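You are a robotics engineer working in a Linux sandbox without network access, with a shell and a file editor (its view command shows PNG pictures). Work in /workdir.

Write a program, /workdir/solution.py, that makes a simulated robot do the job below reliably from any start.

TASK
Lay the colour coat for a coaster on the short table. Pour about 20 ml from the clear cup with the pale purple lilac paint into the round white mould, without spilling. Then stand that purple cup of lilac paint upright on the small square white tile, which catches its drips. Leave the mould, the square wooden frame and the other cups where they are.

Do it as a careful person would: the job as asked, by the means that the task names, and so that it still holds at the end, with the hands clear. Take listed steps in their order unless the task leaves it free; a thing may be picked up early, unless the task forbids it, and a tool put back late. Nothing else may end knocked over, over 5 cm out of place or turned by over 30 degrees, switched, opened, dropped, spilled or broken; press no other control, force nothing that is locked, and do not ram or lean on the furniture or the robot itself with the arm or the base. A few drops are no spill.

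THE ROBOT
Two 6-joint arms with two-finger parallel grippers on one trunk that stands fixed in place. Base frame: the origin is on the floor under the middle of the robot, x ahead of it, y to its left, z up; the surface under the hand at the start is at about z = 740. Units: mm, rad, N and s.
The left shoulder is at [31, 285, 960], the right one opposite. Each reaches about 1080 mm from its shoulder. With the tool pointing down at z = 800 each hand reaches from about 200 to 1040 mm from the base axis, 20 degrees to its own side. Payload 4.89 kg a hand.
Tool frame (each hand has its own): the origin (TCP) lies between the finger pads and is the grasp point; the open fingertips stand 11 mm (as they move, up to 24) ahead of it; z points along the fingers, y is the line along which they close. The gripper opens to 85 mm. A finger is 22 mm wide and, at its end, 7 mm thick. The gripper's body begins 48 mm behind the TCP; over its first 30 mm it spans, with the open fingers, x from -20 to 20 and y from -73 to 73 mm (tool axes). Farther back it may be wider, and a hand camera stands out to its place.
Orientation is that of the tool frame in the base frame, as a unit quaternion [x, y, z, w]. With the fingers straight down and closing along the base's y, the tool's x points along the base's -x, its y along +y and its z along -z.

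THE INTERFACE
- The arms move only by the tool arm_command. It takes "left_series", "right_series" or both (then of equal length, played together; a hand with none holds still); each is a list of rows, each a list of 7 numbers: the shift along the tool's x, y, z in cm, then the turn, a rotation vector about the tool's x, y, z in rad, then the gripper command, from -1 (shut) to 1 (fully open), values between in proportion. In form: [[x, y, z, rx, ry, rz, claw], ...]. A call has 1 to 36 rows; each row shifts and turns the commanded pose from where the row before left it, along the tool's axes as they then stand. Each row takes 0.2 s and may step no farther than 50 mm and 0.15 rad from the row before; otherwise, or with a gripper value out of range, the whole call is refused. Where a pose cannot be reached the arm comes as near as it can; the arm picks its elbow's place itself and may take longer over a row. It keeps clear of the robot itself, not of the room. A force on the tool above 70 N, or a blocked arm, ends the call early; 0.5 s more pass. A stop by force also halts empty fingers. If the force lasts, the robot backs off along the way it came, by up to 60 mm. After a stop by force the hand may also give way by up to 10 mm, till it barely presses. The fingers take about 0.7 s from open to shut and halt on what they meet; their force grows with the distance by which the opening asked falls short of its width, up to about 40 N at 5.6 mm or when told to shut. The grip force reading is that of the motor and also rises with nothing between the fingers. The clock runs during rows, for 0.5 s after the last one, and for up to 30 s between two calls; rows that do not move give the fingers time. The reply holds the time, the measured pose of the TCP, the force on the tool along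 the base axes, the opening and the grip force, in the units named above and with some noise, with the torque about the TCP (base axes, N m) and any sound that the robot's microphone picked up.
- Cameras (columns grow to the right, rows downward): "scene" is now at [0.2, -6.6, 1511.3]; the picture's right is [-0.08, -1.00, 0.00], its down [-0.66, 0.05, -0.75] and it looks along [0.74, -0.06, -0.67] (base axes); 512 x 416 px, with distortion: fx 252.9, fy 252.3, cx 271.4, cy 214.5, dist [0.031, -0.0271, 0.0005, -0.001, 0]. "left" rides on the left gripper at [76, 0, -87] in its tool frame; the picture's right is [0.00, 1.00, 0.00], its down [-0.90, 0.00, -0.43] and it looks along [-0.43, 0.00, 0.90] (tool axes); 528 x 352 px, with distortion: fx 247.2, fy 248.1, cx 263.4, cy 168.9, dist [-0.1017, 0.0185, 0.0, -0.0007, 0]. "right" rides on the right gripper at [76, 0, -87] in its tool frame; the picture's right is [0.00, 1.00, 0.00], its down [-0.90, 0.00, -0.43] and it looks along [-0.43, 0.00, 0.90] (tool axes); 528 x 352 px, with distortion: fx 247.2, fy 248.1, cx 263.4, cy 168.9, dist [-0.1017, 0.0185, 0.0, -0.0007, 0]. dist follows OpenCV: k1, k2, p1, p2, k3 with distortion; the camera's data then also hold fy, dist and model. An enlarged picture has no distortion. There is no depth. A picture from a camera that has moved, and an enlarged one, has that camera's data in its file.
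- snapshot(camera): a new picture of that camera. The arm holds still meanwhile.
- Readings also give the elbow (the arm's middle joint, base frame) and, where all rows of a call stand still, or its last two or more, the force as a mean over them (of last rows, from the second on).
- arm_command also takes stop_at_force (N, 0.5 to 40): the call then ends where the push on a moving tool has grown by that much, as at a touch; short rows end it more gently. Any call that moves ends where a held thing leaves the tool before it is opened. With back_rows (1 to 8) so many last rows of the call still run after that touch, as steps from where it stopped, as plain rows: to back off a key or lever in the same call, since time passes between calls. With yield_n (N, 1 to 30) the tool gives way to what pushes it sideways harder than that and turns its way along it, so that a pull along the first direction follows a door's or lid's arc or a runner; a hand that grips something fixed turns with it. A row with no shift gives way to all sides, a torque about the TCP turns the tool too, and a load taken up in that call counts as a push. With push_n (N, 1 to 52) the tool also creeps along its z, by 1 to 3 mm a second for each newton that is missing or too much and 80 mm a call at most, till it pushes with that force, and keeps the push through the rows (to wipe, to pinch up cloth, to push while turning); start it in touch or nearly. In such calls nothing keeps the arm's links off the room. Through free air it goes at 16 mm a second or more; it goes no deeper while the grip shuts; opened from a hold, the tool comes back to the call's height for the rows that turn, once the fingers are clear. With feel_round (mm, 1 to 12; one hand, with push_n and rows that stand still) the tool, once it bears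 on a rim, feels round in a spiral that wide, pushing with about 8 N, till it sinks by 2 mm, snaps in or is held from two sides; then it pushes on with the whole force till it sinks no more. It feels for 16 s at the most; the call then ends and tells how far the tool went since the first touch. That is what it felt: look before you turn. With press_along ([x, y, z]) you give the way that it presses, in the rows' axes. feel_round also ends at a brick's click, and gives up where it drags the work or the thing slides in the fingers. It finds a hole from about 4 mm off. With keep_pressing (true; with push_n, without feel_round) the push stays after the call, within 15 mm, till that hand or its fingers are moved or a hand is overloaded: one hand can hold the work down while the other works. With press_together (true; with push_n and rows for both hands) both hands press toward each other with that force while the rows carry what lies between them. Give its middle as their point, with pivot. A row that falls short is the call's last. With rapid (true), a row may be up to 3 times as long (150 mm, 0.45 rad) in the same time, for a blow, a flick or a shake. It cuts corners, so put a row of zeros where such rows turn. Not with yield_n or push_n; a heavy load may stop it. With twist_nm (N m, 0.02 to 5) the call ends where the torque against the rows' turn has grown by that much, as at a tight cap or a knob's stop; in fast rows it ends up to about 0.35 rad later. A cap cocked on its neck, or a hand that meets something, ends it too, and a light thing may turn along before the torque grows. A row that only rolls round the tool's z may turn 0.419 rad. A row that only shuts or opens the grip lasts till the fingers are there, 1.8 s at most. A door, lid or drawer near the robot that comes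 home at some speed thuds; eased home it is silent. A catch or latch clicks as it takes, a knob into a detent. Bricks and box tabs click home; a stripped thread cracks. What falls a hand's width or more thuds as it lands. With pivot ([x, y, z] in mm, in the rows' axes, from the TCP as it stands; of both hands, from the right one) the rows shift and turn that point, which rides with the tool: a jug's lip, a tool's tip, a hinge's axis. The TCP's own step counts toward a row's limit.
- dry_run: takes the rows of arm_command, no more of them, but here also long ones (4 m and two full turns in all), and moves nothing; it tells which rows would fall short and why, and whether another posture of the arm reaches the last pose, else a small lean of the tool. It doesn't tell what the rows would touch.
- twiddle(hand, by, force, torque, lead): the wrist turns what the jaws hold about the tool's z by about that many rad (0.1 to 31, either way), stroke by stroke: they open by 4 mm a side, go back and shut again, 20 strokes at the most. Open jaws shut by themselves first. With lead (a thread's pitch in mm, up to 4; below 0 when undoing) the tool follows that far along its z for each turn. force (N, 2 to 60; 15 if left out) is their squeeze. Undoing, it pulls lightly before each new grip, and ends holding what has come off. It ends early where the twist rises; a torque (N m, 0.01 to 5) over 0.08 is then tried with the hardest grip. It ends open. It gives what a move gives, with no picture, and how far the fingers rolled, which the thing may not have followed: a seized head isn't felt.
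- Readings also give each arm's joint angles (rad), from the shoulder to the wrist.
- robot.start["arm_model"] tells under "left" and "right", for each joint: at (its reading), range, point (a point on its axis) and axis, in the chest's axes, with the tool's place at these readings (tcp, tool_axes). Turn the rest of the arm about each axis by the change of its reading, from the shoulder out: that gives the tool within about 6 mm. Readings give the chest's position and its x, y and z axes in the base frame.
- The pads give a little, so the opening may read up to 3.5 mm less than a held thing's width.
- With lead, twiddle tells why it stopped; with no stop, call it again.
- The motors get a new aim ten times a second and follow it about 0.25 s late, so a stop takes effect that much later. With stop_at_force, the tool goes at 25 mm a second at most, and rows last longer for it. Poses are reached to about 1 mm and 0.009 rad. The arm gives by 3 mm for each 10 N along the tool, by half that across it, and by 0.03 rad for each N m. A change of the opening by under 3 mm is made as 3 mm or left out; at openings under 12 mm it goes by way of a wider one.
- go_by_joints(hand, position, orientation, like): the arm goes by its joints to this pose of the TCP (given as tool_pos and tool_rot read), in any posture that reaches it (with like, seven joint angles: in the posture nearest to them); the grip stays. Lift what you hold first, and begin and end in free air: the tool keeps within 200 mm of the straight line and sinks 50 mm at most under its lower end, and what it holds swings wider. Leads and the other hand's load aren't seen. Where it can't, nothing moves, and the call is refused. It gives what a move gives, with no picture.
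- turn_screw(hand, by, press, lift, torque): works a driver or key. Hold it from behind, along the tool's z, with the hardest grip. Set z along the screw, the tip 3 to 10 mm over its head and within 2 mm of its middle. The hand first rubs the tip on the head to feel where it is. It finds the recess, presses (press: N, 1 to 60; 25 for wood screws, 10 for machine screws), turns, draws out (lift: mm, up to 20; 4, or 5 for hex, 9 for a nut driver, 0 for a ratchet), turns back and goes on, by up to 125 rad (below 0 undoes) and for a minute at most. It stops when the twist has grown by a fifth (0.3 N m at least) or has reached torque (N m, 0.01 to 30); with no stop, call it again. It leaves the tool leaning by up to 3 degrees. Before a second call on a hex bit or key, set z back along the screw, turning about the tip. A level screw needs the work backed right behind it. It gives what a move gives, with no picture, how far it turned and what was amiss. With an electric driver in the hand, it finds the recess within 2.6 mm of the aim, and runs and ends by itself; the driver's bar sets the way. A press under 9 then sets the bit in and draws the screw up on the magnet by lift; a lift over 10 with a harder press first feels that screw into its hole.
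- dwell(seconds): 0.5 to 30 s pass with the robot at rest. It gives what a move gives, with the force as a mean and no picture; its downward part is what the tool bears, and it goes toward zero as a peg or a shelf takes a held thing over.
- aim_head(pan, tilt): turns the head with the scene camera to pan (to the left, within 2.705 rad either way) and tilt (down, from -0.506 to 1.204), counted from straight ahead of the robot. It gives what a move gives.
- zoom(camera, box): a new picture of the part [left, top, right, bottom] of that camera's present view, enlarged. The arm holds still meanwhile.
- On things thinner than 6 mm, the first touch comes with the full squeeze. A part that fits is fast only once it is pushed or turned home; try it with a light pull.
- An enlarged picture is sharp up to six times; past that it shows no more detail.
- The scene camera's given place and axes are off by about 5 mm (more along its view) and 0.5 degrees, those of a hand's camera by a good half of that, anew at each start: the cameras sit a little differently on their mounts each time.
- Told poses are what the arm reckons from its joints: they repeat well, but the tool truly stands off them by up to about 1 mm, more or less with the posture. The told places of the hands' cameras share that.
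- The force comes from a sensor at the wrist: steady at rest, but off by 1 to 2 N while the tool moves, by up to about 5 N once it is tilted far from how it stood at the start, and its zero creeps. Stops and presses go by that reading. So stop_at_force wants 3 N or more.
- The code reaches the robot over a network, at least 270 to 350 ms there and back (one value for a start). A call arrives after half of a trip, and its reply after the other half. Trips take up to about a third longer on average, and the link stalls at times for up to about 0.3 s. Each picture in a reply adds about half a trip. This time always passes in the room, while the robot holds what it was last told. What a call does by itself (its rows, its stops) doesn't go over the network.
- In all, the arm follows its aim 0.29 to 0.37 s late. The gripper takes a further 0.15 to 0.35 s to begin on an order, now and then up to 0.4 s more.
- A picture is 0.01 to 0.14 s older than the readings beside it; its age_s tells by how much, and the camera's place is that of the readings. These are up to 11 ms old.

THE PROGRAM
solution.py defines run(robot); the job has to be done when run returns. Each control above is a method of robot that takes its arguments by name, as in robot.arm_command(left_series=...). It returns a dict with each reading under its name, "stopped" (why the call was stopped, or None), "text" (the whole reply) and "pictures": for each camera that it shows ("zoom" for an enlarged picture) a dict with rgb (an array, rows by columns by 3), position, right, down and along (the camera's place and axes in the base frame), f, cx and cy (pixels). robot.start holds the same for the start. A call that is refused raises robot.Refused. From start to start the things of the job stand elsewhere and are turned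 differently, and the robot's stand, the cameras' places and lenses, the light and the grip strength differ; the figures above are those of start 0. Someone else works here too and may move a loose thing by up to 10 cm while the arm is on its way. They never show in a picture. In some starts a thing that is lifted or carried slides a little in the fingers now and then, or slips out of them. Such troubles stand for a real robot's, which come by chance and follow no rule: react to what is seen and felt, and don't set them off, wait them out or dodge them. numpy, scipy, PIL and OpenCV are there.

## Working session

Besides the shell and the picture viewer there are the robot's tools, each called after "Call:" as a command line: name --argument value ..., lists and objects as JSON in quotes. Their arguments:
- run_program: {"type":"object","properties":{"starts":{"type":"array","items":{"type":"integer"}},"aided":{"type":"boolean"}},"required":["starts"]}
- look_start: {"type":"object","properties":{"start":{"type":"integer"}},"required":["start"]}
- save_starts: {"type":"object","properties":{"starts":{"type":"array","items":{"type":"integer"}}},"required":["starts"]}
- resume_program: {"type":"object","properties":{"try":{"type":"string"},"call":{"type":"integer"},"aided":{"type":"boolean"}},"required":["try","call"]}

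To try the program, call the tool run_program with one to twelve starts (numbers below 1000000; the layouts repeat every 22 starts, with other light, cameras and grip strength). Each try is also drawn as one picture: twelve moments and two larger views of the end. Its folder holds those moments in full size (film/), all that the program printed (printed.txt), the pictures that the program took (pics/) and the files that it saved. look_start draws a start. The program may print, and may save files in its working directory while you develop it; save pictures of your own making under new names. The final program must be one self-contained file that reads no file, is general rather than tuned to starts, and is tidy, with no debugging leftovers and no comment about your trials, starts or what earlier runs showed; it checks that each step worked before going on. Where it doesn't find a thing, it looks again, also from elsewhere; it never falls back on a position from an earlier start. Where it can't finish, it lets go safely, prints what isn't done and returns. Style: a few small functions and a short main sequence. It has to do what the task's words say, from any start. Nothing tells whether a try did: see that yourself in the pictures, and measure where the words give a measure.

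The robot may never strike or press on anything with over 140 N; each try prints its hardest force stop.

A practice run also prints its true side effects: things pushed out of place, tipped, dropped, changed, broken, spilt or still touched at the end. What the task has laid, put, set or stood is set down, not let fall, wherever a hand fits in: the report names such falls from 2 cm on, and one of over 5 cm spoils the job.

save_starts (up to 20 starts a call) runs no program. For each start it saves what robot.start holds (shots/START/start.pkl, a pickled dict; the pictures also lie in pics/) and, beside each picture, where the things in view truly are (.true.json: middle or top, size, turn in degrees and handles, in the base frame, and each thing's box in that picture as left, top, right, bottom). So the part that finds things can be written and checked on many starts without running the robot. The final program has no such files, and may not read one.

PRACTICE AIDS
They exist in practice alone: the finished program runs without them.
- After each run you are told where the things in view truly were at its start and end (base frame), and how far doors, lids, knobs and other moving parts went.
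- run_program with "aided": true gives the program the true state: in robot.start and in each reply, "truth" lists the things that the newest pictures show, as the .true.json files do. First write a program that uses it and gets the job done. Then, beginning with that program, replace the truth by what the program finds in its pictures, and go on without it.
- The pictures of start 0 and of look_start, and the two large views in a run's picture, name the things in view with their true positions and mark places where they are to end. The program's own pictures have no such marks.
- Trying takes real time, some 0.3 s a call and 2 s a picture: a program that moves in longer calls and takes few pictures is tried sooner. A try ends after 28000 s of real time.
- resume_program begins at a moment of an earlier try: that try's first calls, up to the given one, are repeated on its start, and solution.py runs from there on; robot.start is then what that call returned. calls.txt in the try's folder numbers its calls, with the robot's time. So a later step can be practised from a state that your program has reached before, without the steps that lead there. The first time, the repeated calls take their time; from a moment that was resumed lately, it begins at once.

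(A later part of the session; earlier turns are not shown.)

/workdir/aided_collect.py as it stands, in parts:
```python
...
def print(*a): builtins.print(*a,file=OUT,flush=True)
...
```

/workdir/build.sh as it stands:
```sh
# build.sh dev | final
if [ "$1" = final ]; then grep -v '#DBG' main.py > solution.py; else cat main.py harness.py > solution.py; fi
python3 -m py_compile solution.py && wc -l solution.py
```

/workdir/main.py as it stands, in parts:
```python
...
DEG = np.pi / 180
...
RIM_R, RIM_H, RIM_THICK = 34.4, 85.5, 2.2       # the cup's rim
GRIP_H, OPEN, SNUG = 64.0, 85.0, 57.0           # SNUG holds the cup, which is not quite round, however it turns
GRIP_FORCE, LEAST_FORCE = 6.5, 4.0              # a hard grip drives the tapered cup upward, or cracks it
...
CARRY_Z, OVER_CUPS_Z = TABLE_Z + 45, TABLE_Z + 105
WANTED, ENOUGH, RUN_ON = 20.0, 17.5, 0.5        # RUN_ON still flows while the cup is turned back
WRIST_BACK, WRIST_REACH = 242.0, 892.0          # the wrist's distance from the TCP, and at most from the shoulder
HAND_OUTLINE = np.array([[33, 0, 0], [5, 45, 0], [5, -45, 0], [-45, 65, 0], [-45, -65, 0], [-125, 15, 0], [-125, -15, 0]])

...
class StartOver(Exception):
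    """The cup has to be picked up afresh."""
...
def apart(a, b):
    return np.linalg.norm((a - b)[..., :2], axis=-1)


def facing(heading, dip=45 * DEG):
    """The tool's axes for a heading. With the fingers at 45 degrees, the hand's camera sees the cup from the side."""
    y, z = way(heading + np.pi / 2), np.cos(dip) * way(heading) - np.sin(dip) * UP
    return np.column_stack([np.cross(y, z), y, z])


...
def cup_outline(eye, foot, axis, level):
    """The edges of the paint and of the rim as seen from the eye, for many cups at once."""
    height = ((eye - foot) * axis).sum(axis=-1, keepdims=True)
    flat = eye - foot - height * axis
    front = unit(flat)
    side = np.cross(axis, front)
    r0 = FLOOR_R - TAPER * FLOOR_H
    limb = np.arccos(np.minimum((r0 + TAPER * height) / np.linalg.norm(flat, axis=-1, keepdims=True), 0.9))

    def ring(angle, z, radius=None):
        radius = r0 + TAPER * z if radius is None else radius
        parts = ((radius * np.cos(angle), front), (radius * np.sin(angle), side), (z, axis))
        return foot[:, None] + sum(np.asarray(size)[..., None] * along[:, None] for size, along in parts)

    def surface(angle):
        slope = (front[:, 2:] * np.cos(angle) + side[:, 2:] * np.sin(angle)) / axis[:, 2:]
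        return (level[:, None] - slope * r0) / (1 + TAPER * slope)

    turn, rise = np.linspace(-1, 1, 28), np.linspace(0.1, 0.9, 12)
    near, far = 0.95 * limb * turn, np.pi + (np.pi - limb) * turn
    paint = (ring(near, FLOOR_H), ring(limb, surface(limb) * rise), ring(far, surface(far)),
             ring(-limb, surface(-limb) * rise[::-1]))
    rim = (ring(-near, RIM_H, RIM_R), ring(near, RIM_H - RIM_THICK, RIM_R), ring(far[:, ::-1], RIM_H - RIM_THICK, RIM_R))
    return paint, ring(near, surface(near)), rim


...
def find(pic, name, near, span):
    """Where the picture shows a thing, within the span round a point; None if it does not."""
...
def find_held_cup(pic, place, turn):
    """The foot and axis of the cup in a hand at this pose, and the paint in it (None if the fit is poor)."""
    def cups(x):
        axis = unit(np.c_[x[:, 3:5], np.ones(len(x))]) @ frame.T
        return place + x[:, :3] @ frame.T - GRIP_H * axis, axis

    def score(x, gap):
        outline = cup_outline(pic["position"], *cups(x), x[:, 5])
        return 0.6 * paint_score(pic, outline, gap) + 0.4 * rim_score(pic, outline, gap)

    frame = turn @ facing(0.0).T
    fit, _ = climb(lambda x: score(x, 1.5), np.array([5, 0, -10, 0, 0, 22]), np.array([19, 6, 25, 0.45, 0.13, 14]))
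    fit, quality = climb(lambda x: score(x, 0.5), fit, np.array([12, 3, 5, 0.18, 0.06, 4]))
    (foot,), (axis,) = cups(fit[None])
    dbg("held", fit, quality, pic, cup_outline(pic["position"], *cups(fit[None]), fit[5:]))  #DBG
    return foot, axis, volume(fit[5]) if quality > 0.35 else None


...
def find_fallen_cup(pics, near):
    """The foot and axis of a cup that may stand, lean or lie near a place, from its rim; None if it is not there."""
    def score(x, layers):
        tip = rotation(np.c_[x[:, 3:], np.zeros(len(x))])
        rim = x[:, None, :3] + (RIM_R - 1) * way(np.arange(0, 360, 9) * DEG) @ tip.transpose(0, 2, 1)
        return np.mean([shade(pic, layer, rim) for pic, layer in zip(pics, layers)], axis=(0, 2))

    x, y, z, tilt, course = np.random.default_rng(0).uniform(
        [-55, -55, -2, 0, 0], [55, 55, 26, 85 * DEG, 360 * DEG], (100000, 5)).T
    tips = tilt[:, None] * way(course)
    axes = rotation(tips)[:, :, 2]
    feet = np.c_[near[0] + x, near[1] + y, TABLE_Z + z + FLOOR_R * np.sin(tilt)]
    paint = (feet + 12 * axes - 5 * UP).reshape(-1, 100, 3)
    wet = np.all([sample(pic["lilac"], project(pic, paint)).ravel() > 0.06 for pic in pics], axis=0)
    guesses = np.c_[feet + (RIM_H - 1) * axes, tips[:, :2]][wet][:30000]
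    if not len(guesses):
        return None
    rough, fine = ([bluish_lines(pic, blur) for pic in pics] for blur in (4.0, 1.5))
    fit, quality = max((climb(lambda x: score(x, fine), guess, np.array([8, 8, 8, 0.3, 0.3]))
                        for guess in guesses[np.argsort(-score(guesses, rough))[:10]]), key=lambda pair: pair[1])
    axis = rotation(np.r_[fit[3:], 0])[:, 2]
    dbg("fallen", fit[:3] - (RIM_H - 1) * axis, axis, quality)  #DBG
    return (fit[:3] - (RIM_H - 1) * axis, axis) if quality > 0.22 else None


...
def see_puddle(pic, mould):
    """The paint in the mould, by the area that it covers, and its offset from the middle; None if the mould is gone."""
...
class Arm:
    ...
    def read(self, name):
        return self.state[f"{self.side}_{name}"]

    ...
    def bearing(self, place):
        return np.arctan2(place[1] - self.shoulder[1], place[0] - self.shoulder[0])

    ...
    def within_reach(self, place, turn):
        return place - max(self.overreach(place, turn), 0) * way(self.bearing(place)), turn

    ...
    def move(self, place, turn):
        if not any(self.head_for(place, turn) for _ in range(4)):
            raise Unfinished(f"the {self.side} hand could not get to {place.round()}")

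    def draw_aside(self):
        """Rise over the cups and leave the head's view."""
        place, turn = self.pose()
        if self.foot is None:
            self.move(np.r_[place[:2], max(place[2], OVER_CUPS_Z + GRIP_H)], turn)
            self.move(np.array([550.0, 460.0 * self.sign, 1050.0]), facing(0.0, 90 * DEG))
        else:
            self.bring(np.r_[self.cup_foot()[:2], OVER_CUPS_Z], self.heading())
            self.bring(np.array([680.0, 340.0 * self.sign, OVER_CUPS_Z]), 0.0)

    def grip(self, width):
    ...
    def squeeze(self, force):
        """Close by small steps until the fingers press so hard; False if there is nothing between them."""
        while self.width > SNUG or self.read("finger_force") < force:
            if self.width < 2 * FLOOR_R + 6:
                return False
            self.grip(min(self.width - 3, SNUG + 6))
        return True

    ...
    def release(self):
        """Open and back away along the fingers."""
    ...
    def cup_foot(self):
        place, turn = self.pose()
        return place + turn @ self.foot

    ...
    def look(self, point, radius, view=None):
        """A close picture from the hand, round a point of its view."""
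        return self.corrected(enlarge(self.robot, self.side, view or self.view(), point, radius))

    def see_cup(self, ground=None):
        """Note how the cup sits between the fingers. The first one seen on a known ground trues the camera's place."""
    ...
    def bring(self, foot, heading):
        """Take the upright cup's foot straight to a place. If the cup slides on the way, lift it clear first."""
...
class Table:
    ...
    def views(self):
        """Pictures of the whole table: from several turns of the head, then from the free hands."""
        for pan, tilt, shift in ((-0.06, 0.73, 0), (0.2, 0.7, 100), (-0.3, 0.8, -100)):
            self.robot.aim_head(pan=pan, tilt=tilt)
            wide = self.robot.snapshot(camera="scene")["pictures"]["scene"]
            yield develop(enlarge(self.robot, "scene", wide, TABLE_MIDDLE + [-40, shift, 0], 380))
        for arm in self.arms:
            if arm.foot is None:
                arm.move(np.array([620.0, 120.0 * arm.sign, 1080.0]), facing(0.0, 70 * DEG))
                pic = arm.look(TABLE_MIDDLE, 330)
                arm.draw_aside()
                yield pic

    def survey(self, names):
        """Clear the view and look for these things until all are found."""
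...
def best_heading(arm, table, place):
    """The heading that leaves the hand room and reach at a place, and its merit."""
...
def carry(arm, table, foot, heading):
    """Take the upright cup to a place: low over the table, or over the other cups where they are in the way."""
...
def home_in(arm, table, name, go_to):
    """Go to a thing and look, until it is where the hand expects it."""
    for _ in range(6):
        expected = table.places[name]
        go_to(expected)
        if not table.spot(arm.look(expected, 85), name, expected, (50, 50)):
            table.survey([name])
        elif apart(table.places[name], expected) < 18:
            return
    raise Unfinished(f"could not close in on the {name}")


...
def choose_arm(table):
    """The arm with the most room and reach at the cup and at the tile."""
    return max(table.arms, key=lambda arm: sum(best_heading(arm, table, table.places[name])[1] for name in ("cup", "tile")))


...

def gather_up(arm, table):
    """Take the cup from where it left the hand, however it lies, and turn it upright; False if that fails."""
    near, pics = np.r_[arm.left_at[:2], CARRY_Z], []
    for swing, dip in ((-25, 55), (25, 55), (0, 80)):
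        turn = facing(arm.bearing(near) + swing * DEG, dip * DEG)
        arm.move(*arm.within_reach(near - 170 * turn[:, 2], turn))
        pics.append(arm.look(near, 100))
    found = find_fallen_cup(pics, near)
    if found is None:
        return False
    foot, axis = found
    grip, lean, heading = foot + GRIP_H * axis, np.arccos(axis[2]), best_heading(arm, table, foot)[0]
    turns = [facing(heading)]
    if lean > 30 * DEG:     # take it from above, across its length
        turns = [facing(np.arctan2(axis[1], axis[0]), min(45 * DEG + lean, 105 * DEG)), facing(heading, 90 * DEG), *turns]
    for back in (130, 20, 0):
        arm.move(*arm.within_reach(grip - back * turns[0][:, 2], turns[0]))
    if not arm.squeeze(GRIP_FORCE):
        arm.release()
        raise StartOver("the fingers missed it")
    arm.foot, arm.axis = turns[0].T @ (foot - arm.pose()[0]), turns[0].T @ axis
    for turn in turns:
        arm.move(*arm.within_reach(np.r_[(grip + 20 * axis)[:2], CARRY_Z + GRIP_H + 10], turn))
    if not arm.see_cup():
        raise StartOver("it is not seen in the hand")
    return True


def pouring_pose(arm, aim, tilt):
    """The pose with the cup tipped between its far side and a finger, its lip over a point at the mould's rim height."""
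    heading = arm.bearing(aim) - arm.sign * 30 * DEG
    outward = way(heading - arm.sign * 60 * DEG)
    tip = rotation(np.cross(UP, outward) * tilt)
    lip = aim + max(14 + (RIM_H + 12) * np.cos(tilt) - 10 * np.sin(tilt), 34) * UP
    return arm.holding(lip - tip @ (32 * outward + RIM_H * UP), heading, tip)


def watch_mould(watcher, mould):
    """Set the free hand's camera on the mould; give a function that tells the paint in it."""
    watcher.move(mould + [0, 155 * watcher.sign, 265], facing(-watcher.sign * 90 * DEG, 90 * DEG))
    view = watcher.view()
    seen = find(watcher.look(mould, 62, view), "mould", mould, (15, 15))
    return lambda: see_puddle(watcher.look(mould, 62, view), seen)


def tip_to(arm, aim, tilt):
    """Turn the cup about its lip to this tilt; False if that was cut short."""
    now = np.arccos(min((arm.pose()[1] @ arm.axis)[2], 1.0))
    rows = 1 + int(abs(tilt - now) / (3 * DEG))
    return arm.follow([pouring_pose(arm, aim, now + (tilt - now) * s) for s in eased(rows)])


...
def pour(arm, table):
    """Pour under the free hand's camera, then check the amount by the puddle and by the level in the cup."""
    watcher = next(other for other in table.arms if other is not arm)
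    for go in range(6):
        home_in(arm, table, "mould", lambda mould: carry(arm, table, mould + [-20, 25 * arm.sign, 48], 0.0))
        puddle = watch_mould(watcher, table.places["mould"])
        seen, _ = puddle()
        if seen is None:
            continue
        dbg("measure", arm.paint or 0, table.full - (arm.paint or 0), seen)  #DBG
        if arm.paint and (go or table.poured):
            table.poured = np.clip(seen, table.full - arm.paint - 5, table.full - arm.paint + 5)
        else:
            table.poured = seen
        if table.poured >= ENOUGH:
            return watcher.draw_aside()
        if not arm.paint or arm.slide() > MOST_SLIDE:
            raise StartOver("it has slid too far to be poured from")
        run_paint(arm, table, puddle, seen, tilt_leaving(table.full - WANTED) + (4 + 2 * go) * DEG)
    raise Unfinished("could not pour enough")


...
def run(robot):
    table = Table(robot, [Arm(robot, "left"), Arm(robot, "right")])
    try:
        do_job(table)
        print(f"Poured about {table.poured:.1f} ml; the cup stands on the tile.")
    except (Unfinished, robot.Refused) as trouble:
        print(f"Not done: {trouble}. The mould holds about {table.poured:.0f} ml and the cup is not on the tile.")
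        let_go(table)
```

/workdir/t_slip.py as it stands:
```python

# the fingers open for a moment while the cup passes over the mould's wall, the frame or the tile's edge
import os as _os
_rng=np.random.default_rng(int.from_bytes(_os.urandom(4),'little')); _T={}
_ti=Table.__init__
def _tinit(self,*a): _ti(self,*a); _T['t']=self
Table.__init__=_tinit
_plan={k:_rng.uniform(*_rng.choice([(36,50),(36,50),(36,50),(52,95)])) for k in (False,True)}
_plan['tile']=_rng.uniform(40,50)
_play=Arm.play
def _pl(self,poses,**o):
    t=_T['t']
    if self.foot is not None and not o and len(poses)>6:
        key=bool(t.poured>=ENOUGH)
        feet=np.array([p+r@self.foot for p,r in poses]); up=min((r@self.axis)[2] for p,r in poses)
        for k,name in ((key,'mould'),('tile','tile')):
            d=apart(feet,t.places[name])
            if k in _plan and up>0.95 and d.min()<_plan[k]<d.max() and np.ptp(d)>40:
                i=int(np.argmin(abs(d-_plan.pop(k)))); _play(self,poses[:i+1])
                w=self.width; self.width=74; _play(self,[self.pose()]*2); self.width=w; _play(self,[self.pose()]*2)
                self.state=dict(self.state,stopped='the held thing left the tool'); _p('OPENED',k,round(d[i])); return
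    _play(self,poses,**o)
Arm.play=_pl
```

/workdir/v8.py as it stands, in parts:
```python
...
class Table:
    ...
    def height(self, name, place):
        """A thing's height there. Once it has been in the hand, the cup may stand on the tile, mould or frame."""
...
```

Call:
run_program --starts '[2,7,11,19,21]' --aided true

```text
start 2: the program ran to its end; ended at 499 s after 257 calls; force stops 0; side effects: none; picture: runs/034_start2/film.png
truly, at the start (base frame, mm): paint cup middle [795.0, -84.0, 783.0], turned -35.0 degrees; coaster mold middle [820.0, 115.0, 752.0], turned -90.0 degrees; ceramic tile middle [1024.0, 128.0, 743.0], turned 161.0 degrees; paint cup middle [892.0, -213.0, 783.0], turned -25.0 degrees; paint cup middle [888.0, -281.0, 783.0], turned 9.0 degrees; paint cup middle [914.0, -139.0, 783.0], turned -141.0 degrees; painting on push pins middle [868.0, 383.0, 764.0], turned -90.0 degrees; paint cup middle [963.0, -302.0, 783.0], turned 83.0 degrees; paint cup middle [983.0, -126.0, 783.0], turned -38.0 degrees; paint cup middle [1006.0, -196.0, 783.0], turned -105.0 degrees; painting on push pins middle [849.0, -486.0, 764.0], turned -90.0 degrees; unpinned stretcher frame middle [820.0, 115.0, 749.0], turned -90.0 degrees; paint cup middle [1008.0, -55.0, 783.0], turned -163.0 degrees
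truly, at the end (base frame, mm): paint cup middle [1022.0, 126.0, 790.0], turned 41.0 degrees; coaster mold middle [820.0, 115.0, 752.0], turned -90.0 degrees; ceramic tile middle [1024.0, 128.0, 743.0], turned 161.0 degrees; painting on push pins middle [849.0, -486.0, 764.0], turned -90.0 degrees; painting on push pins middle [868.0, 383.0, 764.0], turned -90.0 degrees
Picking the cup up again: it has slid too far to be poured from.
Picking the cup up again: it slipped out of the fingers.
Picking the cup up again: it slipped out of the fingers.
Poured about 19.8 ml; the cup stands on the tile.
1.4/0.0 -0.1/0.0 18.1/19.8

start 7: the program ran to its end; ended at 537 s after 270 calls; force stops 0; side effects: cup lilac tipped; spilled 9 ml or g; something was spilt; picture: runs/034_start7/film.png
truly, at the start (base frame, mm): paint cup middle [699.0, -163.0, 783.0], turned 14.0 degrees; coaster mold middle [770.0, 65.0, 752.0], turned -90.0 degrees; ceramic tile middle [1025.0, 56.0, 743.0], turned -95.0 degrees; paint cup middle [838.0, -331.0, 783.0], turned 9.0 degrees; paint cup middle [842.0, -263.0, 783.0], turned -25.0 degrees; painting on push pins middle [799.0, -536.0, 764.0], turned -90.0 degrees; paint cup middle [863.0, -189.0, 783.0], turned -141.0 degrees; paint cup middle [913.0, -352.0, 783.0], turned 83.0 degrees; painting on push pins middle [818.0, 334.0, 764.0], turned -90.0 degrees
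truly, at the end (base frame, mm): paint cup middle [924.0, 71.0, 767.0], turned -103.0 degrees; coaster mold middle [771.0, 68.0, 752.0], turned -91.0 degrees; ceramic tile middle [1025.0, 56.0, 743.0], turned -95.0 degrees; painting on push pins middle [799.0, -536.0, 764.0], turned -90.0 degrees; painting on push pins middle [818.0, 334.0, 764.0], turned -90.0 degrees; paint cup middle [838.0, -331.0, 783.0], turned 9.0 degrees; paint cup middle [842.0, -263.0, 783.0], turned -25.0 degrees
Picking the cup up again: it slipped out of the fingers.
Picking the cup up again: it slipped out of the fingers.
Picking the cup up again: it slipped out of the fingers.
Not done: found no cup. The mould holds about 20 ml and the cup is not on the tile.
2.0/0.0 22.8/20.4

start 11: the program ran to its end; ended at 299 s after 145 calls; force stops 0; side effects: none; picture: runs/034_start11/film.png
truly, at the start (base frame, mm): paint cup middle [655.0, -115.0, 783.0], turned -162.0 degrees; coaster mold middle [770.0, 65.0, 752.0], turned -90.0 degrees; ceramic tile middle [1065.0, 94.0, 743.0], turned -175.0 degrees; painting on push pins middle [818.0, 334.0, 764.0], turned -90.0 degrees; paint cup middle [842.0, -263.0, 783.0], turned -25.0 degrees; paint cup middle [838.0, -331.0, 783.0], turned 9.0 degrees; paint cup middle [863.0, -189.0, 783.0], turned -141.0 degrees; unpinned stretcher frame middle [770.0, 65.0, 749.0], turned -90.0 degrees; paint cup middle [913.0, -352.0, 783.0], turned 83.0 degrees; paint cup middle [933.0, -176.0, 783.0], turned -38.0 degrees
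truly, at the end (base frame, mm): paint cup middle [1062.0, 78.0, 790.0], turned 104.0 degrees; coaster mold middle [760.0, 52.0, 752.0], turned -86.0 degrees; ceramic tile middle [1065.0, 94.0, 743.0], turned -175.0 degrees; painting on push pins middle [799.0, -536.0, 764.0], turned -90.0 degrees; painting on push pins middle [818.0, 334.0, 764.0], turned -90.0 degrees; paint cup middle [838.0, -331.0, 783.0], turned 9.0 degrees; paint cup middle [842.0, -263.0, 783.0], turned -25.0 degrees
Picking the cup up again: it slipped out of the fingers.
Picking the cup up again: it slipped out of the fingers.
Poured about 28.2 ml; the cup stands on the tile.
30.1/28.2

start 19: the program ran to its end; ended at 437 s after 229 calls; force stops 0; side effects: none; picture: runs/034_start19/film.png
truly, at the start (base frame, mm): paint cup middle [735.0, -206.0, 783.0], turned 64.0 degrees; coaster mold middle [770.0, 15.0, 752.0], turned -90.0 degrees; ceramic tile middle [952.0, -42.0, 743.0], turned -81.0 degrees; painting on push pins middle [818.0, 284.0, 764.0], turned -90.0 degrees; unpinned stretcher frame middle [770.0, 15.0, 749.0], turned -90.0 degrees
truly, at the end (base frame, mm): paint cup middle [959.0, -34.0, 790.0], turned -148.0 degrees; coaster mold middle [770.0, 15.0, 752.0], turned -90.0 degrees; ceramic tile middle [966.0, -36.0, 743.0], turned -82.0 degrees; painting on push pins middle [799.0, -586.0, 764.0], turned -90.0 degrees; paint cup middle [838.0, -381.0, 783.0], turned 9.0 degrees; painting on push pins middle [818.0, 284.0, 764.0], turned -90.0 degrees; paint cup middle [842.0, -313.0, 783.0], turned -25.0 degrees
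Picking the cup up again: it has slid too far to be poured from.
Picking the cup up again: it slipped out of the fingers.
Picking the cup up again: the fingers missed it.
Poured about 20.2 ml; the cup stands on the tile.
4.2/0.0 1.1/0.0 20.4/20.2

start 21: the program ran to its end; ended at 352 s after 163 calls; force stops 0; side effects: none; picture: runs/034_start21/film.png
truly, at the start (base frame, mm): paint cup middle [675.0, -38.0, 783.0], turned 177.0 degrees; coaster mold middle [770.0, 115.0, 752.0], turned -90.0 degrees; ceramic tile middle [1050.0, 136.0, 743.0], turned 67.0 degrees; painting on push pins middle [818.0, 384.0, 764.0], turned -90.0 degrees; unpinned stretcher frame middle [770.0, 115.0, 749.0], turned -90.0 degrees; paint cup middle [842.0, -213.0, 783.0], turned -25.0 degrees; paint cup middle [838.0, -281.0, 783.0], turned 9.0 degrees; paint cup middle [864.0, -139.0, 783.0], turned -141.0 degrees
truly, at the end (base frame, mm): paint cup middle [678.0, -39.0, 783.0], turned 155.0 degrees; coaster mold middle [762.0, 98.0, 752.0], turned -81.0 degrees; ceramic tile middle [1050.0, 136.0, 743.0], turned 67.0 degrees; painting on push pins middle [799.0, -486.0, 764.0], turned -90.0 degrees; painting on push pins middle [818.0, 384.0, 764.0], turned -90.0 degrees; paint cup middle [838.0, -281.0, 783.0], turned 9.0 degrees
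Picking the cup up again: it slipped out of the fingers.
Not done: could not close in on the mould. The mould holds about 0 ml and the cup is not on the tile.
```

```bash
cd /workdir; for r in 2 7 11 19 21; do echo == $r; grep -E "OPENED|fallen|STOPPED.*held" -A1 runs/034_start$r/out.txt | grep -vE "^--|flow|find" | cut -c1-110; done; grep -A30 fallen runs/034_start21/out.txt | grep -E "mould" | cut -c1-100
```

```text
== 2
[25 49s] OPENED False 40
[26 49s] held [ 12.9   3.2 -25.3] [12.6  0.6] V 39.1 q 0.55 (62.4, 16.9) ([802.0, 73.0, 807.0], 1)
[179 312s] OPENED True 35
[197 342s] fallen [815.1 116.1 778.7] tilt 67 dir -149 q 0.38 ([813.0, 113.0, 780.0], 67)
[208 381s] held [2.2 3.3 3.3] [ 6.7 -0.3] V 20.8 q 0.52 (59.2, 6.7) ([780.0, 97.0, 842.0], 7)
[211 391s] OPENED tile 41
[229 422s] fallen [944.5 156.9 776.8] tilt 65 dir 149 q 0.28 ([943.0, 154.0, 777.0], 65)
[241 462s] held [4.3 2.3 1.7] [ 4.8 -0.6] V 20.4 q 0.55 (59.5, 8.9) ([912.0, 175.0, 840.0], 5)
[242 468s] STOPPED row 10 (left hand): the held thing left the tool;
[243 468s] held [  3.4   1.4 -37.4] [ 7.5 -1.3] V 21.7 q 0.48 (61.2, 14.5) ([990.0, 119.0, 790.0], 0)
== 7
[25 52s] OPENED False 64
[26 52s] held [  3.8   0.0 -23.1] [ 8.2 -4.2] V 40.8 q 0.51 (60.3, 9.0) ([734.0, 10.0, 806.0], 2)
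[90 194s] STOPPED row 10 (left hand): the held thing left the tool;
[108 225s] fallen [754.4 151.2 799.5] tilt 0 dir -40 q 0.41 ([755.0, 152.0, 801.0], 0)
[116 243s] held [ 0.6 -1.5 -0.8] [0.8 1.4] V 40.5 q 0.52 (60.3, 7.9) ([756.0, 151.0, 837.0], 2)
[194 361s] OPENED True 37
[211 390s] fallen [760.1  68.0 777.7] tilt 68 dir -162 q 0.40 ([761.0, 69.0, 780.0], 67)
[222 431s] held [-2.5 -1.7 -0.6] [8.0 0.1] V 22.7 q 0.42 (62.1, 10.0) ([718.0, 57.0, 837.0], 7)
[225 442s] OPENED tile 49
[243 476s] fallen [941.6  38.5 804.4] tilt 27 dir -78 q 0.09 ([924.0, 71.0, 767.0], 84)
== 11
[25 49s] OPENED False 40
[43 79s] fallen [758.5  59.7 769.1] tilt 81 dir 20 q 0.26 ([757.0, 58.0, 771.0], 83)
[47 90s] STOPPED row 1 (left hand): the held thing left the tool; 
[53 105s] held [  3.6  -1.4 -11.0] [21.8  5.0] V 11.9 q 0.51 (60.0, 9.3) ([792.0, 71.0, 829.0], 22)
[98 199s] OPENED True 64
[116 229s] fallen [824.2 124.8 780.7] tilt 55 dir 55 q 0.29 ([823.0, 123.0, 782.0], 55)
[126 257s] held [ 0.1  0.7 -2.7] [0.2 1.1] V 12.9 q 0.58 (60.4, 9.6) ([842.0, 151.0, 835.0], 1)
[129 267s] OPENED tile 46
[130 267s] held [ -0.3   1.0 -40.0] [2.3 0.9] V 12.0 q 0.42 (60.4, 11.1) ([1020.0, 114.0, 790.0], 1)
[138 281s] STOPPED row 1 (left hand): the held thing left the tool; 
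[138 281s] down left [1062.2   96.1  770.6] [1064.1   95.5  747.0] True [1.1, 2.0, 0.6]
== 19
[25 51s] OPENED False 47
[26 51s] held [ 10.5  -0.9 -25.4] [11.7  0.8] V 35.7 q 0.46 (61.2, 13.2) ([737.0, -29.0, 807.0], 0)
[68 139s] STOPPED row 4 (left hand): the held thing left the tool; 
[70 142s] held [ 3.0 -1.5 -0.9] [0.4 0.1] V 32.0 q 0.53 (60.1, 7.7) ([736.0, -207.0, 783.0], 0)
[151 260s] OPENED True 74
[152 260s] held [ 15.1  -2.1 -21.3] [10.5  0.1] V 4.6 q 0.52 (61.2, 14.4) ([845.0, -7.0, 804.0], 9)
[156 270s] OPENED tile 42
[174 303s] fallen [879.1 -48.1 785.2] tilt 47 dir -168 q 0.40 ([879.0, -47.0, 785.0], 46)
[199 359s] fallen [885.6 -48.4 780.1] tilt 59 dir -164 q 0.40 ([886.0, -47.0, 780.0], 59)
[210 399s] held [19.5 -0.6 -5.2] [-23.4  -5.1] V 14.7 q 0.47 (61.2, 11.8) ([872.0, -57.0, 836.0], 25)
== 21
[25 50s] OPENED False 36
[43 80s] fallen [771.7 104.7 775.6] tilt 67 dir 35 q 0.28 ([770.0, 103.0, 780.0], 67)
[53 108s] held [-12.6   0.7  -1.2] [ 6.9 -0.8] V 35.8 q 0.52 (62.8, 12.1) ([795.0, 128.0, 837.0], 7)
[59 116s] find mould [752.9  98.7 762.8   4.0] q 0.40 2nd 0.12 true [762.0, 98.0, 752.0]
[73 151s] find mould [762.1  91.9 760.2   4.7] q 0.83 2nd 0.26 true [762.0, 98.0, 752.0]
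[79 162s] find mould [753.3  99.0 763.5   2.6] q 0.40 2nd 0.16 true [762.0, 98.0, 752.0]
[90 188s] find mould [762.3  91.9 760.0   4.7] q 0.83 2nd 0.26 true [762.0, 98.0, 752.0]
[96 199s] find mould [753.3  99.0 763.5   2.5] q 0.38 2nd 0.14 true [762.0, 98.0, 752.0]
[107 225s] find mould [762.2  91.9 760.1   4.7] q 0.83 2nd 0.26 true [762.0, 98.0, 752.0]
[113 236s] find mould [753.2  98.9 763.3   2.7] q 0.38 2nd 0.16 true [762.0, 98.0, 752.0]
[122 256s] find mould [762.1  91.9 760.2   4.7] q 0.83 2nd 0.26 true [762.0, 98.0, 752.0]
```

```bash
cd /workdir; python3 - <<'E'
s=open('main.py').read()
def rep(a,b):
    global s
    assert s.count(a)==1,(s.count(a),a)
    s=s.replace(a,b)
rep('''HAND_OUTLINE = np.array([[33, 0, 0], [5, 45, 0], [5, -45, 0], [-45, 65, 0], [-45, -65, 0], [-125, 15, 0], [-125, -15, 0]])''',
'''HAND_OUTLINE = np.array([[x, side * y, 0] for x, y in ((33, 0), (5, 45), (-45, 65), (-125, 15)) for side in (1, -1)])''')
rep('''    rim = (ring(-near, RIM_H, RIM_R), ring(near, RIM_H - RIM_THICK, RIM_R), ring(far[:, ::-1], RIM_H - RIM_THICK, RIM_R))''',
'''    under = RIM_H - RIM_THICK
    rim = (ring(-near, RIM_H, RIM_R), ring(near, under, RIM_R), ring(far[:, ::-1], under, RIM_R))''')
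rep('''    return max(table.arms, key=lambda arm: sum(best_heading(arm, table, table.places[name])[1] for name in ("cup", "tile")))''',
'''    places = table.places["cup"], table.places["tile"]
    return max(table.arms, key=lambda arm: sum(best_heading(arm, table, place)[1] for place in places))''')
rep('''    """The pose with the cup tipped between its far side and a finger, its lip over a point at the mould's rim height."""''',
'''    """The pose with the cup tipped between its far side and a finger, and its lip over the aim."""''')
rep("np.array([5, 0, -10, 0, 0, 22]), np.array([19, 6, 25,","np.array([5, 0, -12, 0, 0, 22]), np.array([19, 6, 27,")
rep('''    """Go to a thing and look, until it is where the hand expects it."""''','''    """Go to a thing and look, until it is where it is expected. If the hand does not see it, look from elsewhere."""''')
rep('''            table.survey([name])
        elif apart(''','''            table.survey([name])
            go_to(table.places[name])
        if apart(''')
a=s.index("def gather_up("); b=s.index("def pouring_pose(")
s=s[:a]+'''def look_round(arm, near):
    """Three close pictures of a place, from different sides."""
    for swing, dip in ((-25, 55), (25, 55), (0, 80)):
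        turn = facing(arm.bearing(near) + swing * DEG, dip * DEG)
        arm.move(*arm.within_reach(near - 170 * turn[:, 2], turn))
        yield arm.look(near, 100)


def gather_up(arm, table):
    """Take the cup from where it left the hand, however it lies, and turn it upright; False if it is not there."""
    near = np.r_[arm.left_at[:2], CARRY_Z]
    foot, axis = find_fallen_cup(list(look_round(arm, near)), near)
    if foot is None:
        return False
    grip, lean, heading = foot + GRIP_H * axis, np.arccos(axis[2]), best_heading(arm, table, foot)[0]
    if lean < 30 * DEG:
        (place, turn), dips = arm.within_reach(grip, facing(heading)), ()
    else:       # from above, across its length
        place, turn, dips = grip, facing(np.arctan2(axis[1], axis[0]), min(45 * DEG + lean, 105 * DEG)), (90, 45)
    for back in (130, 20, 0):
        arm.move(place - back * turn[:, 2], turn)
    if not arm.squeeze(GRIP_FORCE):
        arm.release()
        raise StartOver("the fingers missed it")
    arm.foot, arm.axis = turn.T @ (foot - place), turn.T @ axis
    above = np.r_[(place + 20 * axis)[:2], CARRY_Z + GRIP_H + 10]
    for turn in (turn, *(facing(heading, dip * DEG) for dip in dips)):
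        arm.move(*arm.within_reach(above, turn))
    if not arm.see_cup():
        raise StartOver("it is not seen in the hand")
    return True


'''+s[b:]
rep('''    if not len(guesses):
        return None
''','''    if not len(guesses):
        return None, None
''')
rep("if quality > 0.22 else None\n","if quality > 0.22 else (None, None)\n")
a=s.index("def watch_mould("); b=s.index("def tip_to(")
s=s[:a]+'''def watch_mould(arm, watcher, table):
    """Bring the cup and the free hand's camera over the mould; give a function that tells the paint in the mould."""
    def go_to(mould):
        if apart(arm.cup_foot(), mould) > 55:
            watcher.draw_aside()
        carry(arm, table, mould + [-20, 25 * arm.sign, 48], 0.0)
        watcher.move(mould + [0, 155 * watcher.sign, 265], facing(-watcher.sign * 90 * DEG, 90 * DEG))

    home_in(watcher, table, "mould", go_to)
    mould, view = table.places["mould"], watcher.view()
    seen = find(watcher.look(mould, 62, view), "mould", mould, (15, 15))
    return lambda: see_puddle(watcher.look(mould, 62, view), seen)


'''+s[b:]
rep('''        home_in(arm, table, "mould", lambda mould: carry(arm, table, mould + [-20, 25 * arm.sign, 48], 0.0))
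        puddle = watch_mould(watcher, table.places["mould"])
''','''        puddle = watch_mould(arm, watcher, table)
''')
rep('''        print(f"Poured about {table.poured:.1f} ml; the cup stands on the tile.")
''','''        print(f"Poured about {table.poured:.1f} ml; the cup stands on the tile.")
        if table.poured > TOO_MUCH:
            print(f"Not done as asked: that is well over {WANTED:.0f} ml.")
''')
rep('''WANTED, ENOUGH, RUN_ON = 20.0, 17.5, 0.5        # RUN_ON still flows while the cup is turned back
''','''WANTED, ENOUGH, TOO_MUCH = 20.0, 17.5, 24.0
RUN_ON = 0.5                                    # what still flows while the cup is turned back
''')
rep('''        if self.foot is None:
            self.move(np.r_[place[:2], max(place[2], OVER_CUPS_Z + GRIP_H)], turn)
            self.move(np.array([550.0, 460.0 * self.sign, 1050.0]), facing(0.0, 90 * DEG))
        else:
            self.bring(np.r_[self.cup_foot()[:2], OVER_CUPS_Z], self.heading())
            self.bring(np.array([680.0, 340.0 * self.sign, OVER_CUPS_Z]), 0.0)
''','''        aside = np.array([550.0, 460.0 * self.sign, 1050.0])
        if self.foot is not None:
            self.bring(np.r_[self.cup_foot()[:2], OVER_CUPS_Z], self.heading())
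            self.bring(np.array([680.0, 340.0 * self.sign, OVER_CUPS_Z]), 0.0)
        elif np.linalg.norm(place - aside) > 6:
            if place[2] < OVER_CUPS_Z + GRIP_H:
                self.move(np.r_[place[:2], OVER_CUPS_Z + GRIP_H], turn)
            self.move(aside, facing(0.0, 90 * DEG))
''')
rep('''        for arm in self.arms:
            arm.draw_aside()
        for number''','''        self.clear_view()
        for number''') if False else None
open('main.py','w').write(s)
E
grep -n "for arm in self.arms" -A2 main.py | head; awk 'length>120 {print FILENAME": "FNR": "$0}' main.py; sed -n '/=== 7/,$p' /dev/null; grep -E "find mould" runs/034_start7/out.txt | cut -c1-100 | head -8; grep -h "find tile" runs/026*/out.txt runs/033*/out.txt runs/034*/out.txt | awk '{for(i=1;i<=NF;i++) if($i=="q") print $(i+1)}' | sort -n | head -20 | tr '\n' ' '
```

```text
508:        for arm in self.arms:
509-            if arm.foot is None:
510-                arm.move(np.array([620.0, 120.0 * arm.sign, 1080.0]), facing(0.0, 70 * DEG))
--
517:        for arm in self.arms:
518-            arm.draw_aside()
519-        for number, pic in enumerate(self.views()):
[7 10s] find mould [777.0  57.5 762.3   4.4] q 0.83 2nd 0.29 true [770.0, 65.0, 752.0]
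[33 62s] find mould [764.9  67.5 765.5   2.7] q 0.39 2nd 0.15 true [771.0, 68.0, 752.0]
[47 98s] find mould [777.0  60.4 763.3   4.6] q 0.82 2nd 0.30 true [771.0, 68.0, 752.0]
[53 110s] find mould [767.5  66.9 764.7   4.0] q 0.37 2nd 0.10 true [771.0, 68.0, 752.0]
[70 151s] find mould [777.1  60.5 763.2   4.6] q 0.83 2nd 0.30 true [771.0, 68.0, 752.0]
[84 179s] find mould [768.8  66.9 763.9   4.0] q 0.30 2nd 0.12 true [771.0, 68.0, 752.0]
[122 251s] find mould [768.5  67.5 763.1   2.0] q 0.58 2nd 0.19 true [771.0, 68.0, 752.0]
[125 260s] find mould [771.6  68.1 767.2   4.0] q 0.58 2nd 0.00 true [771.0, 68.0, 752.0]
0.37 0.58 0.65 0.67 0.68 0.69 0.69 0.69 0.69 0.69 0.71 0.72 0.72 0.74 0.75 0.75 0.76 0.78 0.79 0.79 
```

```bash
cd /workdir; sh build.sh dev; cat t_slip.py >> solution.py
```

```text
827 solution.py
```

Call:
run_program --starts '[21,15,16,26]' --aided true

```text
start 21: the program ran to its end; ended at 335 s after 185 calls; force stops 0; side effects: none; picture: runs/035_start21/film.png
truly, at the start (base frame, mm): paint cup middle [675.0, -38.0, 783.0], turned 177.0 degrees; coaster mold middle [770.0, 115.0, 752.0], turned -90.0 degrees; ceramic tile middle [1050.0, 136.0, 743.0], turned 67.0 degrees; painting on push pins middle [818.0, 384.0, 764.0], turned -90.0 degrees; unpinned stretcher frame middle [770.0, 115.0, 749.0], turned -90.0 degrees; paint cup middle [842.0, -213.0, 783.0], turned -25.0 degrees; paint cup middle [838.0, -281.0, 783.0], turned 9.0 degrees; paint cup middle [864.0, -139.0, 783.0], turned -141.0 degrees
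truly, at the end (base frame, mm): paint cup middle [1046.0, 138.0, 790.0], turned -174.0 degrees; coaster mold middle [772.0, 119.0, 752.0], turned -88.0 degrees; ceramic tile middle [1050.0, 136.0, 743.0], turned 67.0 degrees; painting on push pins middle [799.0, -486.0, 764.0], turned -90.0 degrees; painting on push pins middle [818.0, 384.0, 764.0], turned -90.0 degrees; paint cup middle [838.0, -281.0, 783.0], turned 9.0 degrees
Picking the cup up again: it has slid too far to be poured from.
Picking the cup up again: it slipped out of the fingers.
Poured about 21.6 ml; the cup stands on the tile.
-0.1/0.0 1.0/0.0 20.5/21.6

start 15: the program ran to its end; ended at 339 s after 185 calls; force stops 0; side effects: none; picture: runs/035_start15/film.png
truly, at the start (base frame, mm): paint cup middle [729.0, -127.0, 783.0], turned 156.0 degrees; coaster mold middle [770.0, 65.0, 752.0], turned -90.0 degrees; ceramic tile middle [1009.0, 38.0, 743.0], turned 179.0 degrees; painting on push pins middle [818.0, 334.0, 764.0], turned -90.0 degrees; unpinned stretcher frame middle [770.0, 65.0, 749.0], turned -90.0 degrees; paint cup middle [842.0, -263.0, 783.0], turned -25.0 degrees; paint cup middle [863.0, -189.0, 783.0], turned -141.0 degrees; paint cup middle [838.0, -331.0, 783.0], turned 9.0 degrees
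truly, at the end (base frame, mm): paint cup middle [1004.0, 38.0, 790.0], turned -17.0 degrees; coaster mold middle [770.0, 61.0, 752.0], turned -88.0 degrees; ceramic tile middle [1009.0, 38.0, 743.0], turned 179.0 degrees; painting on push pins middle [799.0, -536.0, 764.0], turned -90.0 degrees; painting on push pins middle [818.0, 334.0, 764.0], turned -90.0 degrees; paint cup middle [838.0, -331.0, 783.0], turned 9.0 degrees; paint cup middle [842.0, -263.0, 783.0], turned -25.0 degrees
Picking the cup up again: it has slid too far to be poured from.
Picking the cup up again: it slipped out of the fingers.
Poured about 19.6 ml; the cup stands on the tile.
10.7/0.0 5.4/0.0 20.5/19.6

start 16: the program ran to its end; ended at 328 s after 187 calls; force stops 0; side effects: none; picture: runs/035_start16/film.png
truly, at the start (base frame, mm): paint cup middle [660.0, -178.0, 783.0], turned -130.0 degrees; coaster mold middle [770.0, 15.0, 752.0], turned -90.0 degrees; ceramic tile middle [995.0, 2.0, 743.0], turned 64.0 degrees; paint cup middle [838.0, -381.0, 783.0], turned 9.0 degrees; paint cup middle [842.0, -313.0, 783.0], turned -25.0 degrees; painting on push pins middle [799.0, -586.0, 764.0], turned -90.0 degrees; paint cup middle [913.0, -402.0, 783.0], turned 83.0 degrees; paint cup middle [863.0, -239.0, 783.0], turned -141.0 degrees; unpinned stretcher frame middle [770.0, 15.0, 749.0], turned -90.0 degrees; painting on push pins middle [818.0, 284.0, 764.0], turned -90.0 degrees; paint cup middle [956.0, -296.0, 783.0], turned -105.0 degrees; paint cup middle [933.0, -226.0, 783.0], turned -38.0 degrees; paint cup middle [1000.0, -398.0, 783.0], turned 135.0 degrees
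truly, at the end (base frame, mm): paint cup middle [992.0, 0.0, 790.0], turned -130.0 degrees; coaster mold middle [774.0, 21.0, 752.0], turned -94.0 degrees; ceramic tile middle [995.0, 2.0, 743.0], turned 64.0 degrees; painting on push pins middle [799.0, -586.0, 764.0], turned -90.0 degrees; paint cup middle [838.0, -381.0, 783.0], turned 9.0 degrees; painting on push pins middle [818.0, 284.0, 764.0], turned -90.0 degrees; paint cup middle [842.0, -313.0, 783.0], turned -25.0 degrees
Picking the cup up again: it has slid too far to be poured from.
Picking the cup up again: it slipped out of the fingers.
Poured about 20.1 ml; the cup stands on the tile.
2.0/0.0 6.9/0.0 19.7/20.1

start 26: the program ran to its end; ended at 340 s after 190 calls; force stops 0; side effects: none; picture: runs/035_start26/film.png
truly, at the start (base frame, mm): paint cup middle [709.0, -182.0, 783.0], turned -161.0 degrees; coaster mold middle [770.0, 115.0, 752.0], turned -90.0 degrees; ceramic tile middle [1010.0, 100.0, 743.0], turned -111.0 degrees; painting on push pins middle [818.0, 384.0, 764.0], turned -90.0 degrees; paint cup middle [838.0, -281.0, 783.0], turned 9.0 degrees; painting on push pins middle [799.0, -486.0, 764.0], turned -90.0 degrees; paint cup middle [842.0, -213.0, 783.0], turned -25.0 degrees; paint cup middle [913.0, -302.0, 783.0], turned 83.0 degrees; paint cup middle [864.0, -139.0, 783.0], turned -141.0 degrees; unpinned stretcher frame middle [770.0, 115.0, 749.0], turned -90.0 degrees; paint cup middle [956.0, -196.0, 783.0], turned -105.0 degrees; paint cup middle [1000.0, -298.0, 783.0], turned 135.0 degrees; paint cup middle [933.0, -126.0, 783.0], turned -38.0 degrees; paint cup middle [1002.0, -122.0, 783.0], turned 14.0 degrees
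truly, at the end (base frame, mm): paint cup middle [1006.0, 100.0, 790.0], turned -140.0 degrees; coaster mold middle [770.0, 115.0, 752.0], turned -90.0 degrees; ceramic tile middle [1010.0, 100.0, 743.0], turned -111.0 degrees; painting on push pins middle [799.0, -486.0, 764.0], turned -90.0 degrees; painting on push pins middle [818.0, 384.0, 764.0], turned -90.0 degrees; paint cup middle [838.0, -281.0, 783.0], turned 9.0 degrees
Picking the cup up again: it has slid too far to be poured from.
Picking the cup up again: it slipped out of the fingers.
Poured about 19.1 ml; the cup stands on the tile.
3.3/0.0 0.6/0.0 19.6/19.1
```

```bash
cd /workdir; for r in 21 15 16 26; do echo == $r; grep -E "OPENED|fallen|STOPPED.*held" -A1 runs/035_start$r/out.txt | grep -vE "^--|flow|find" | cut -c1-110; grep "find mould" runs/035_start$r/out.txt | sed -n 2,3p | cut -c1-100; grep flow runs/035_start$r/out.txt | awk '{printf "%s ",$5}' | sed 's/0.0(0,0) //g' | cut -c1-200; echo; done
```

```text
== 21
[23 48s] OPENED False 43
[24 48s] held [ 11.0   0.3 -22.5] [7.4 1.6] V 37.1 q 0.57 (61.6, 12.7) ([738.0, 88.0, 807.0], 2)
[143 245s] OPENED True 37
[144 245s] held [ -9.1   3.1 -24.3] [-4.5 -6.1] V 19.8 q 0.49 (60.4, 8.3) ([799.0, 140.0, 805.0], 10)
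[148 257s] OPENED tile 45
[163 285s] fallen [1009.7  127.9  786.7] tilt 1 dir 165 q 0.28 ([1010.0, 126.0, 790.0], 0)
[172 304s] held [-5.5  0.8  2.1] [0.4 1.0] V 18.3 q 0.50 (59.6, 10.8) ([1011.0, 128.0, 839.0], 1)
[32 65s] find mould [771.9 112.2 769.0   3.5] q 0.75 2nd 0.17 true [770.0, 115.0, 752.0]
[34 65s] find mould [771.8 112.5 769.0   3.3] q 0.75 2nd 0.00 true [770.0, 115.0, 752.0]
1.2(10,3) 2.0(9,4) 3.5(7,1) 5.3(4,1) 5.9(4,1) 7.0(4,1) 8.5(3,0) 9.3(2,0) 10.7(2,0) 11.9(1,0) 13.1(1,0) 14.6(1,0) 15.5(1,-0) 16.3(1,0) 16.6(2,0) 18.0(1,0) 18.1(1,-0) 18.9(1,-0) 19.7(1,-0) 

== 15
[16 31s] STOPPED row 4 (left hand): the held thing left the tool; 
[18 33s] held [-4.6  0.1  3.0] [ 0.7 -0.8] V 34.2 q 0.50 (60.3, 8.8) ([729.0, -127.0, 783.0], 0)
[23 46s] OPENED False 38
[24 46s] held [  8.9  -0.4 -23.8] [6.1 3.4] V 32.0 q 0.54 (60.1, 12.2) ([742.0, 34.0, 806.0], 6)
[60 122s] STOPPED row 4 (left hand): the held thing left the tool; 
[62 124s] held [2.8 0.5 0.1] [0.9 0.2] V 30.4 q 0.41 (60.1, 7.0) ([726.0, -126.0, 783.0], 0)
[142 233s] OPENED True 39
[157 259s] fallen [758.8  58.4 781.4] tilt 66 dir -164 q 0.38 ([756.0, 56.0, 781.0], 65)
[168 297s] held [8.8 0.8 0.9] [ 6.7 -1.6] V 13.1 q 0.52 (60.3, 11.7) ([721.0, 49.0, 839.0], 6)
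[171 309s] OPENED tile 40
[172 309s] held [ 12.7   0.3 -40.6] [15.0 -1.6] V 12.9 q 0.49 (61.1, 14.8) ([962.0, 43.0, 790.0], 0)
[32 62s] find mould [766.5  57.1 769.0   3.8] q 0.84 2nd 0.16 true [770.0, 61.0, 752.0]
[34 62s] find mould [766.4  57.4 769.0   3.6] q 0.84 2nd 0.00 true [770.0, 61.0, 752.0]
0.9(-5,10) 2.0(-6,7) 3.6(-5,5) 5.3(-3,4) 6.9(-3,3) 7.5(-2,2) 7.8(-2,2) 9.0(-2,1) 10.4(-1,1) 12.1(-1,-1) 13.4(-1,-1) 14.6(-1,-1) 15.9(-1,-2) 17.2(-1,-3) 17.2(-0,-2) 18.0(0,-2) 19.0(0,-2) 19.3(0,-2) 20.

== 16
[23 46s] OPENED False 65
[24 46s] held [ -0.2  -0.5 -25.7] [-4.6 -7.9] V 31.8 q 0.48 (60.5, 8.3) ([722.0, -36.0, 803.0], 11)
[146 241s] OPENED True 48
[147 241s] held [  5.0  -2.1 -20.6] [-2.5  2.8] V 17.4 q 0.52 (60.5, 8.7) ([804.0, -4.0, 806.0], 4)
[151 251s] OPENED tile 47
[166 280s] fallen [939.4  -4.1 790.6] tilt 3 dir 38 q 0.26 ([939.0, -6.0, 790.0], 0)
[174 297s] held [ 9.2 -0.7 -1.1] [-0.9  0.9] V 15.4 q 0.55 (59.8, 6.9) ([941.0, -4.0, 836.0], 1)
[32 62s] find mould [774.3  26.3 767.1   4.0] q 0.84 2nd 0.15 true [773.0, 23.0, 752.0]
[34 62s] find mould [774.3  26.6 768.2   3.9] q 0.81 2nd 0.00 true [773.0, 23.0, 752.0]
1.5(-3,-11) 2.2(-3,-11) 3.5(-3,-10) 4.4(-4,-8) 6.1(-3,-5) 7.8(-3,-3) 9.1(-3,-1) 9.4(-2,-1) 10.5(-2,-1) 12.0(-3,0) 13.4(-3,1) 14.3(-3,2) 15.0(-3,2) 16.6(-2,2) 18.3(-3,2) 18.8(-3,3) 19.2(-3,3) 19.8(-3,3

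== 26
[23 48s] OPENED False 37
[24 48s] held [  3.3   2.1 -22.7] [ 5.9 -0.4] V 34.9 q 0.58 (60.4, 9.5) ([724.0, 89.0, 807.0], 1)
[145 251s] OPENED True 90
[146 251s] held [ 14.1   2.3 -27.4] [10.7  1.5] V 12.5 q 0.51 (60.4, 10.1) ([852.0, 118.0, 801.0], 0)
[150 261s] OPENED tile 49
[165 288s] fallen [932.8 106.3 782.5] tilt 2 dir -30 q 0.35 ([932.0, 105.0, 783.0], 0)
[173 305s] held [ 2.7  2.6 -0.1] [ 0.3 -0.2] V 14.2 q 0.58 (60.4, 6.8) ([933.0, 106.0, 837.0], 0)
[32 64s] find mould [765.5 111.5 767.0   3.9] q 0.80 2nd 0.17 true [770.0, 115.0, 752.0]
[34 64s] find mould [765.5 111.2 768.1   3.9] q 0.79 2nd 0.00 true [770.0, 115.0, 752.0]
0.1(-9,1) 1.0(-7,3) 2.8(-5,1) 3.7(-4,1) 4.9(-3,0) 6.8(-2,0) 8.1(-1,-0) 9.2(-1,0) 10.7(-1,-0) 11.5(-1,-0) 12.2(-1,-1) 14.1(-1,-1) 14.6(-1,-1) 16.5(-0,-1) 18.0(-1,-1) 19.2(-1,-1) 18.4(-1,-2) 19.1(-1,-2)
```

```bash
cd /workdir; sh build.sh dev; sed -n '/^# -* the arm/,/^# -* the table/p' main.py | sed -n 1,75p
```

```text
827 solution.py
# ---------------------------------------------------------------- the arm

class Arm:
    """One arm with its gripper, its camera and the cup that it may hold."""

    def __init__(self, robot, side):
        self.robot, self.side, self.state = robot, side, robot.start
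        self.sign = 1 if side == "left" else -1
        self.shoulder = np.array(robot.start["arm_model"][side]["point"][0])
        self.width = OPEN
        self.foot = self.axis = None        # the held cup, in tool axes
        self.paint = None                   # the paint in it, if it was made out at the last look
        self.left_at = None                 # where the cup last left the hand, unless it was put back
        self.lens_shift = np.zeros(3)       # how far the camera is from its told place, in tool axes

    def read(self, name):
        return self.state[f"{self.side}_{name}"]

    def pose(self):
        return np.array(self.read("tool_pos")), Rotation.from_quat(self.read("tool_rot")).as_matrix()

    def heading(self):
        across = self.pose()[1][:, 1]
        return np.arctan2(-across[0], across[1])

    def bearing(self, place):
        return np.arctan2(place[1] - self.shoulder[1], place[0] - self.shoulder[0])

    def overreach(self, place, turn):
        return apart(place - WRIST_BACK * turn[:, 2], self.shoulder) - WRIST_REACH

    def within_reach(self, place, turn):
        return place - max(self.overreach(place, turn), 0) * way(self.bearing(place)), turn

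    def play(self, poses, **options):
        """Go through the poses, one row each."""
        for first in range(0, len(poses), 36):
            (place, turn), rows = self.pose(), []
            for next_place, next_turn in poses[first:first + 36]:
                spin = Rotation.from_matrix(turn.T @ next_turn).as_rotvec()
                rows.append([*(turn.T @ (next_place - place) / 10).tolist(), *spin.tolist(), 2 * self.width / OPEN - 1])
                place, turn = next_place, next_turn
            self.state = self.robot.arm_command(**{f"{self.side}_series": rows}, **options)
            if self.state["stopped"]:
                return

    def follow(self, poses):
        """Go through the poses in free air, then renew a slack grip; False if the cup's sliding cut that short."""
        self.play(poses)
        stop = self.state["stopped"]
        if stop and "held thing" not in stop:
            raise Unfinished(f"the {self.side} hand met something ({stop})")
        self.keep_hold()
        return not stop

    def head_for(self, place, turn):
        """Go straight toward a pose, starting and stopping softly; True if the hand got there."""
        stride, twist = (45, 0.13) if self.foot is None else (18, 0.08)
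        start, start_turn = self.pose()
        spin = Rotation.from_matrix(start_turn.T @ turn).as_rotvec()
        rows = 2 + int(np.pi / 2 * max(np.linalg.norm(place - start) / stride, np.linalg.norm(spin) / twist))
        whole_way = self.follow([(start + (place - start) * s, start_turn @ rotation(spin * s)) for s in eased(rows)])
        return whole_way and np.linalg.norm(self.pose()[0] - place) < 6

    def move(self, place, turn):
        if not any(self.head_for(place, turn) for _ in range(4)):
            raise Unfinished(f"the {self.side} hand could not get to {place.round()}")

    def draw_aside(self):
        """Rise over the cups and leave the head's view."""
        place, turn = self.pose()
        aside = np.array([550.0, 460.0 * self.sign, 1050.0])
        if self.foot is not None:
            self.bring(np.r_[self.cup_foot()[:2], OVER_CUPS_Z], self.heading())
            self.bring(np.array([680.0, 340.0 * self.sign, OVER_CUPS_Z]), 0.0)
```

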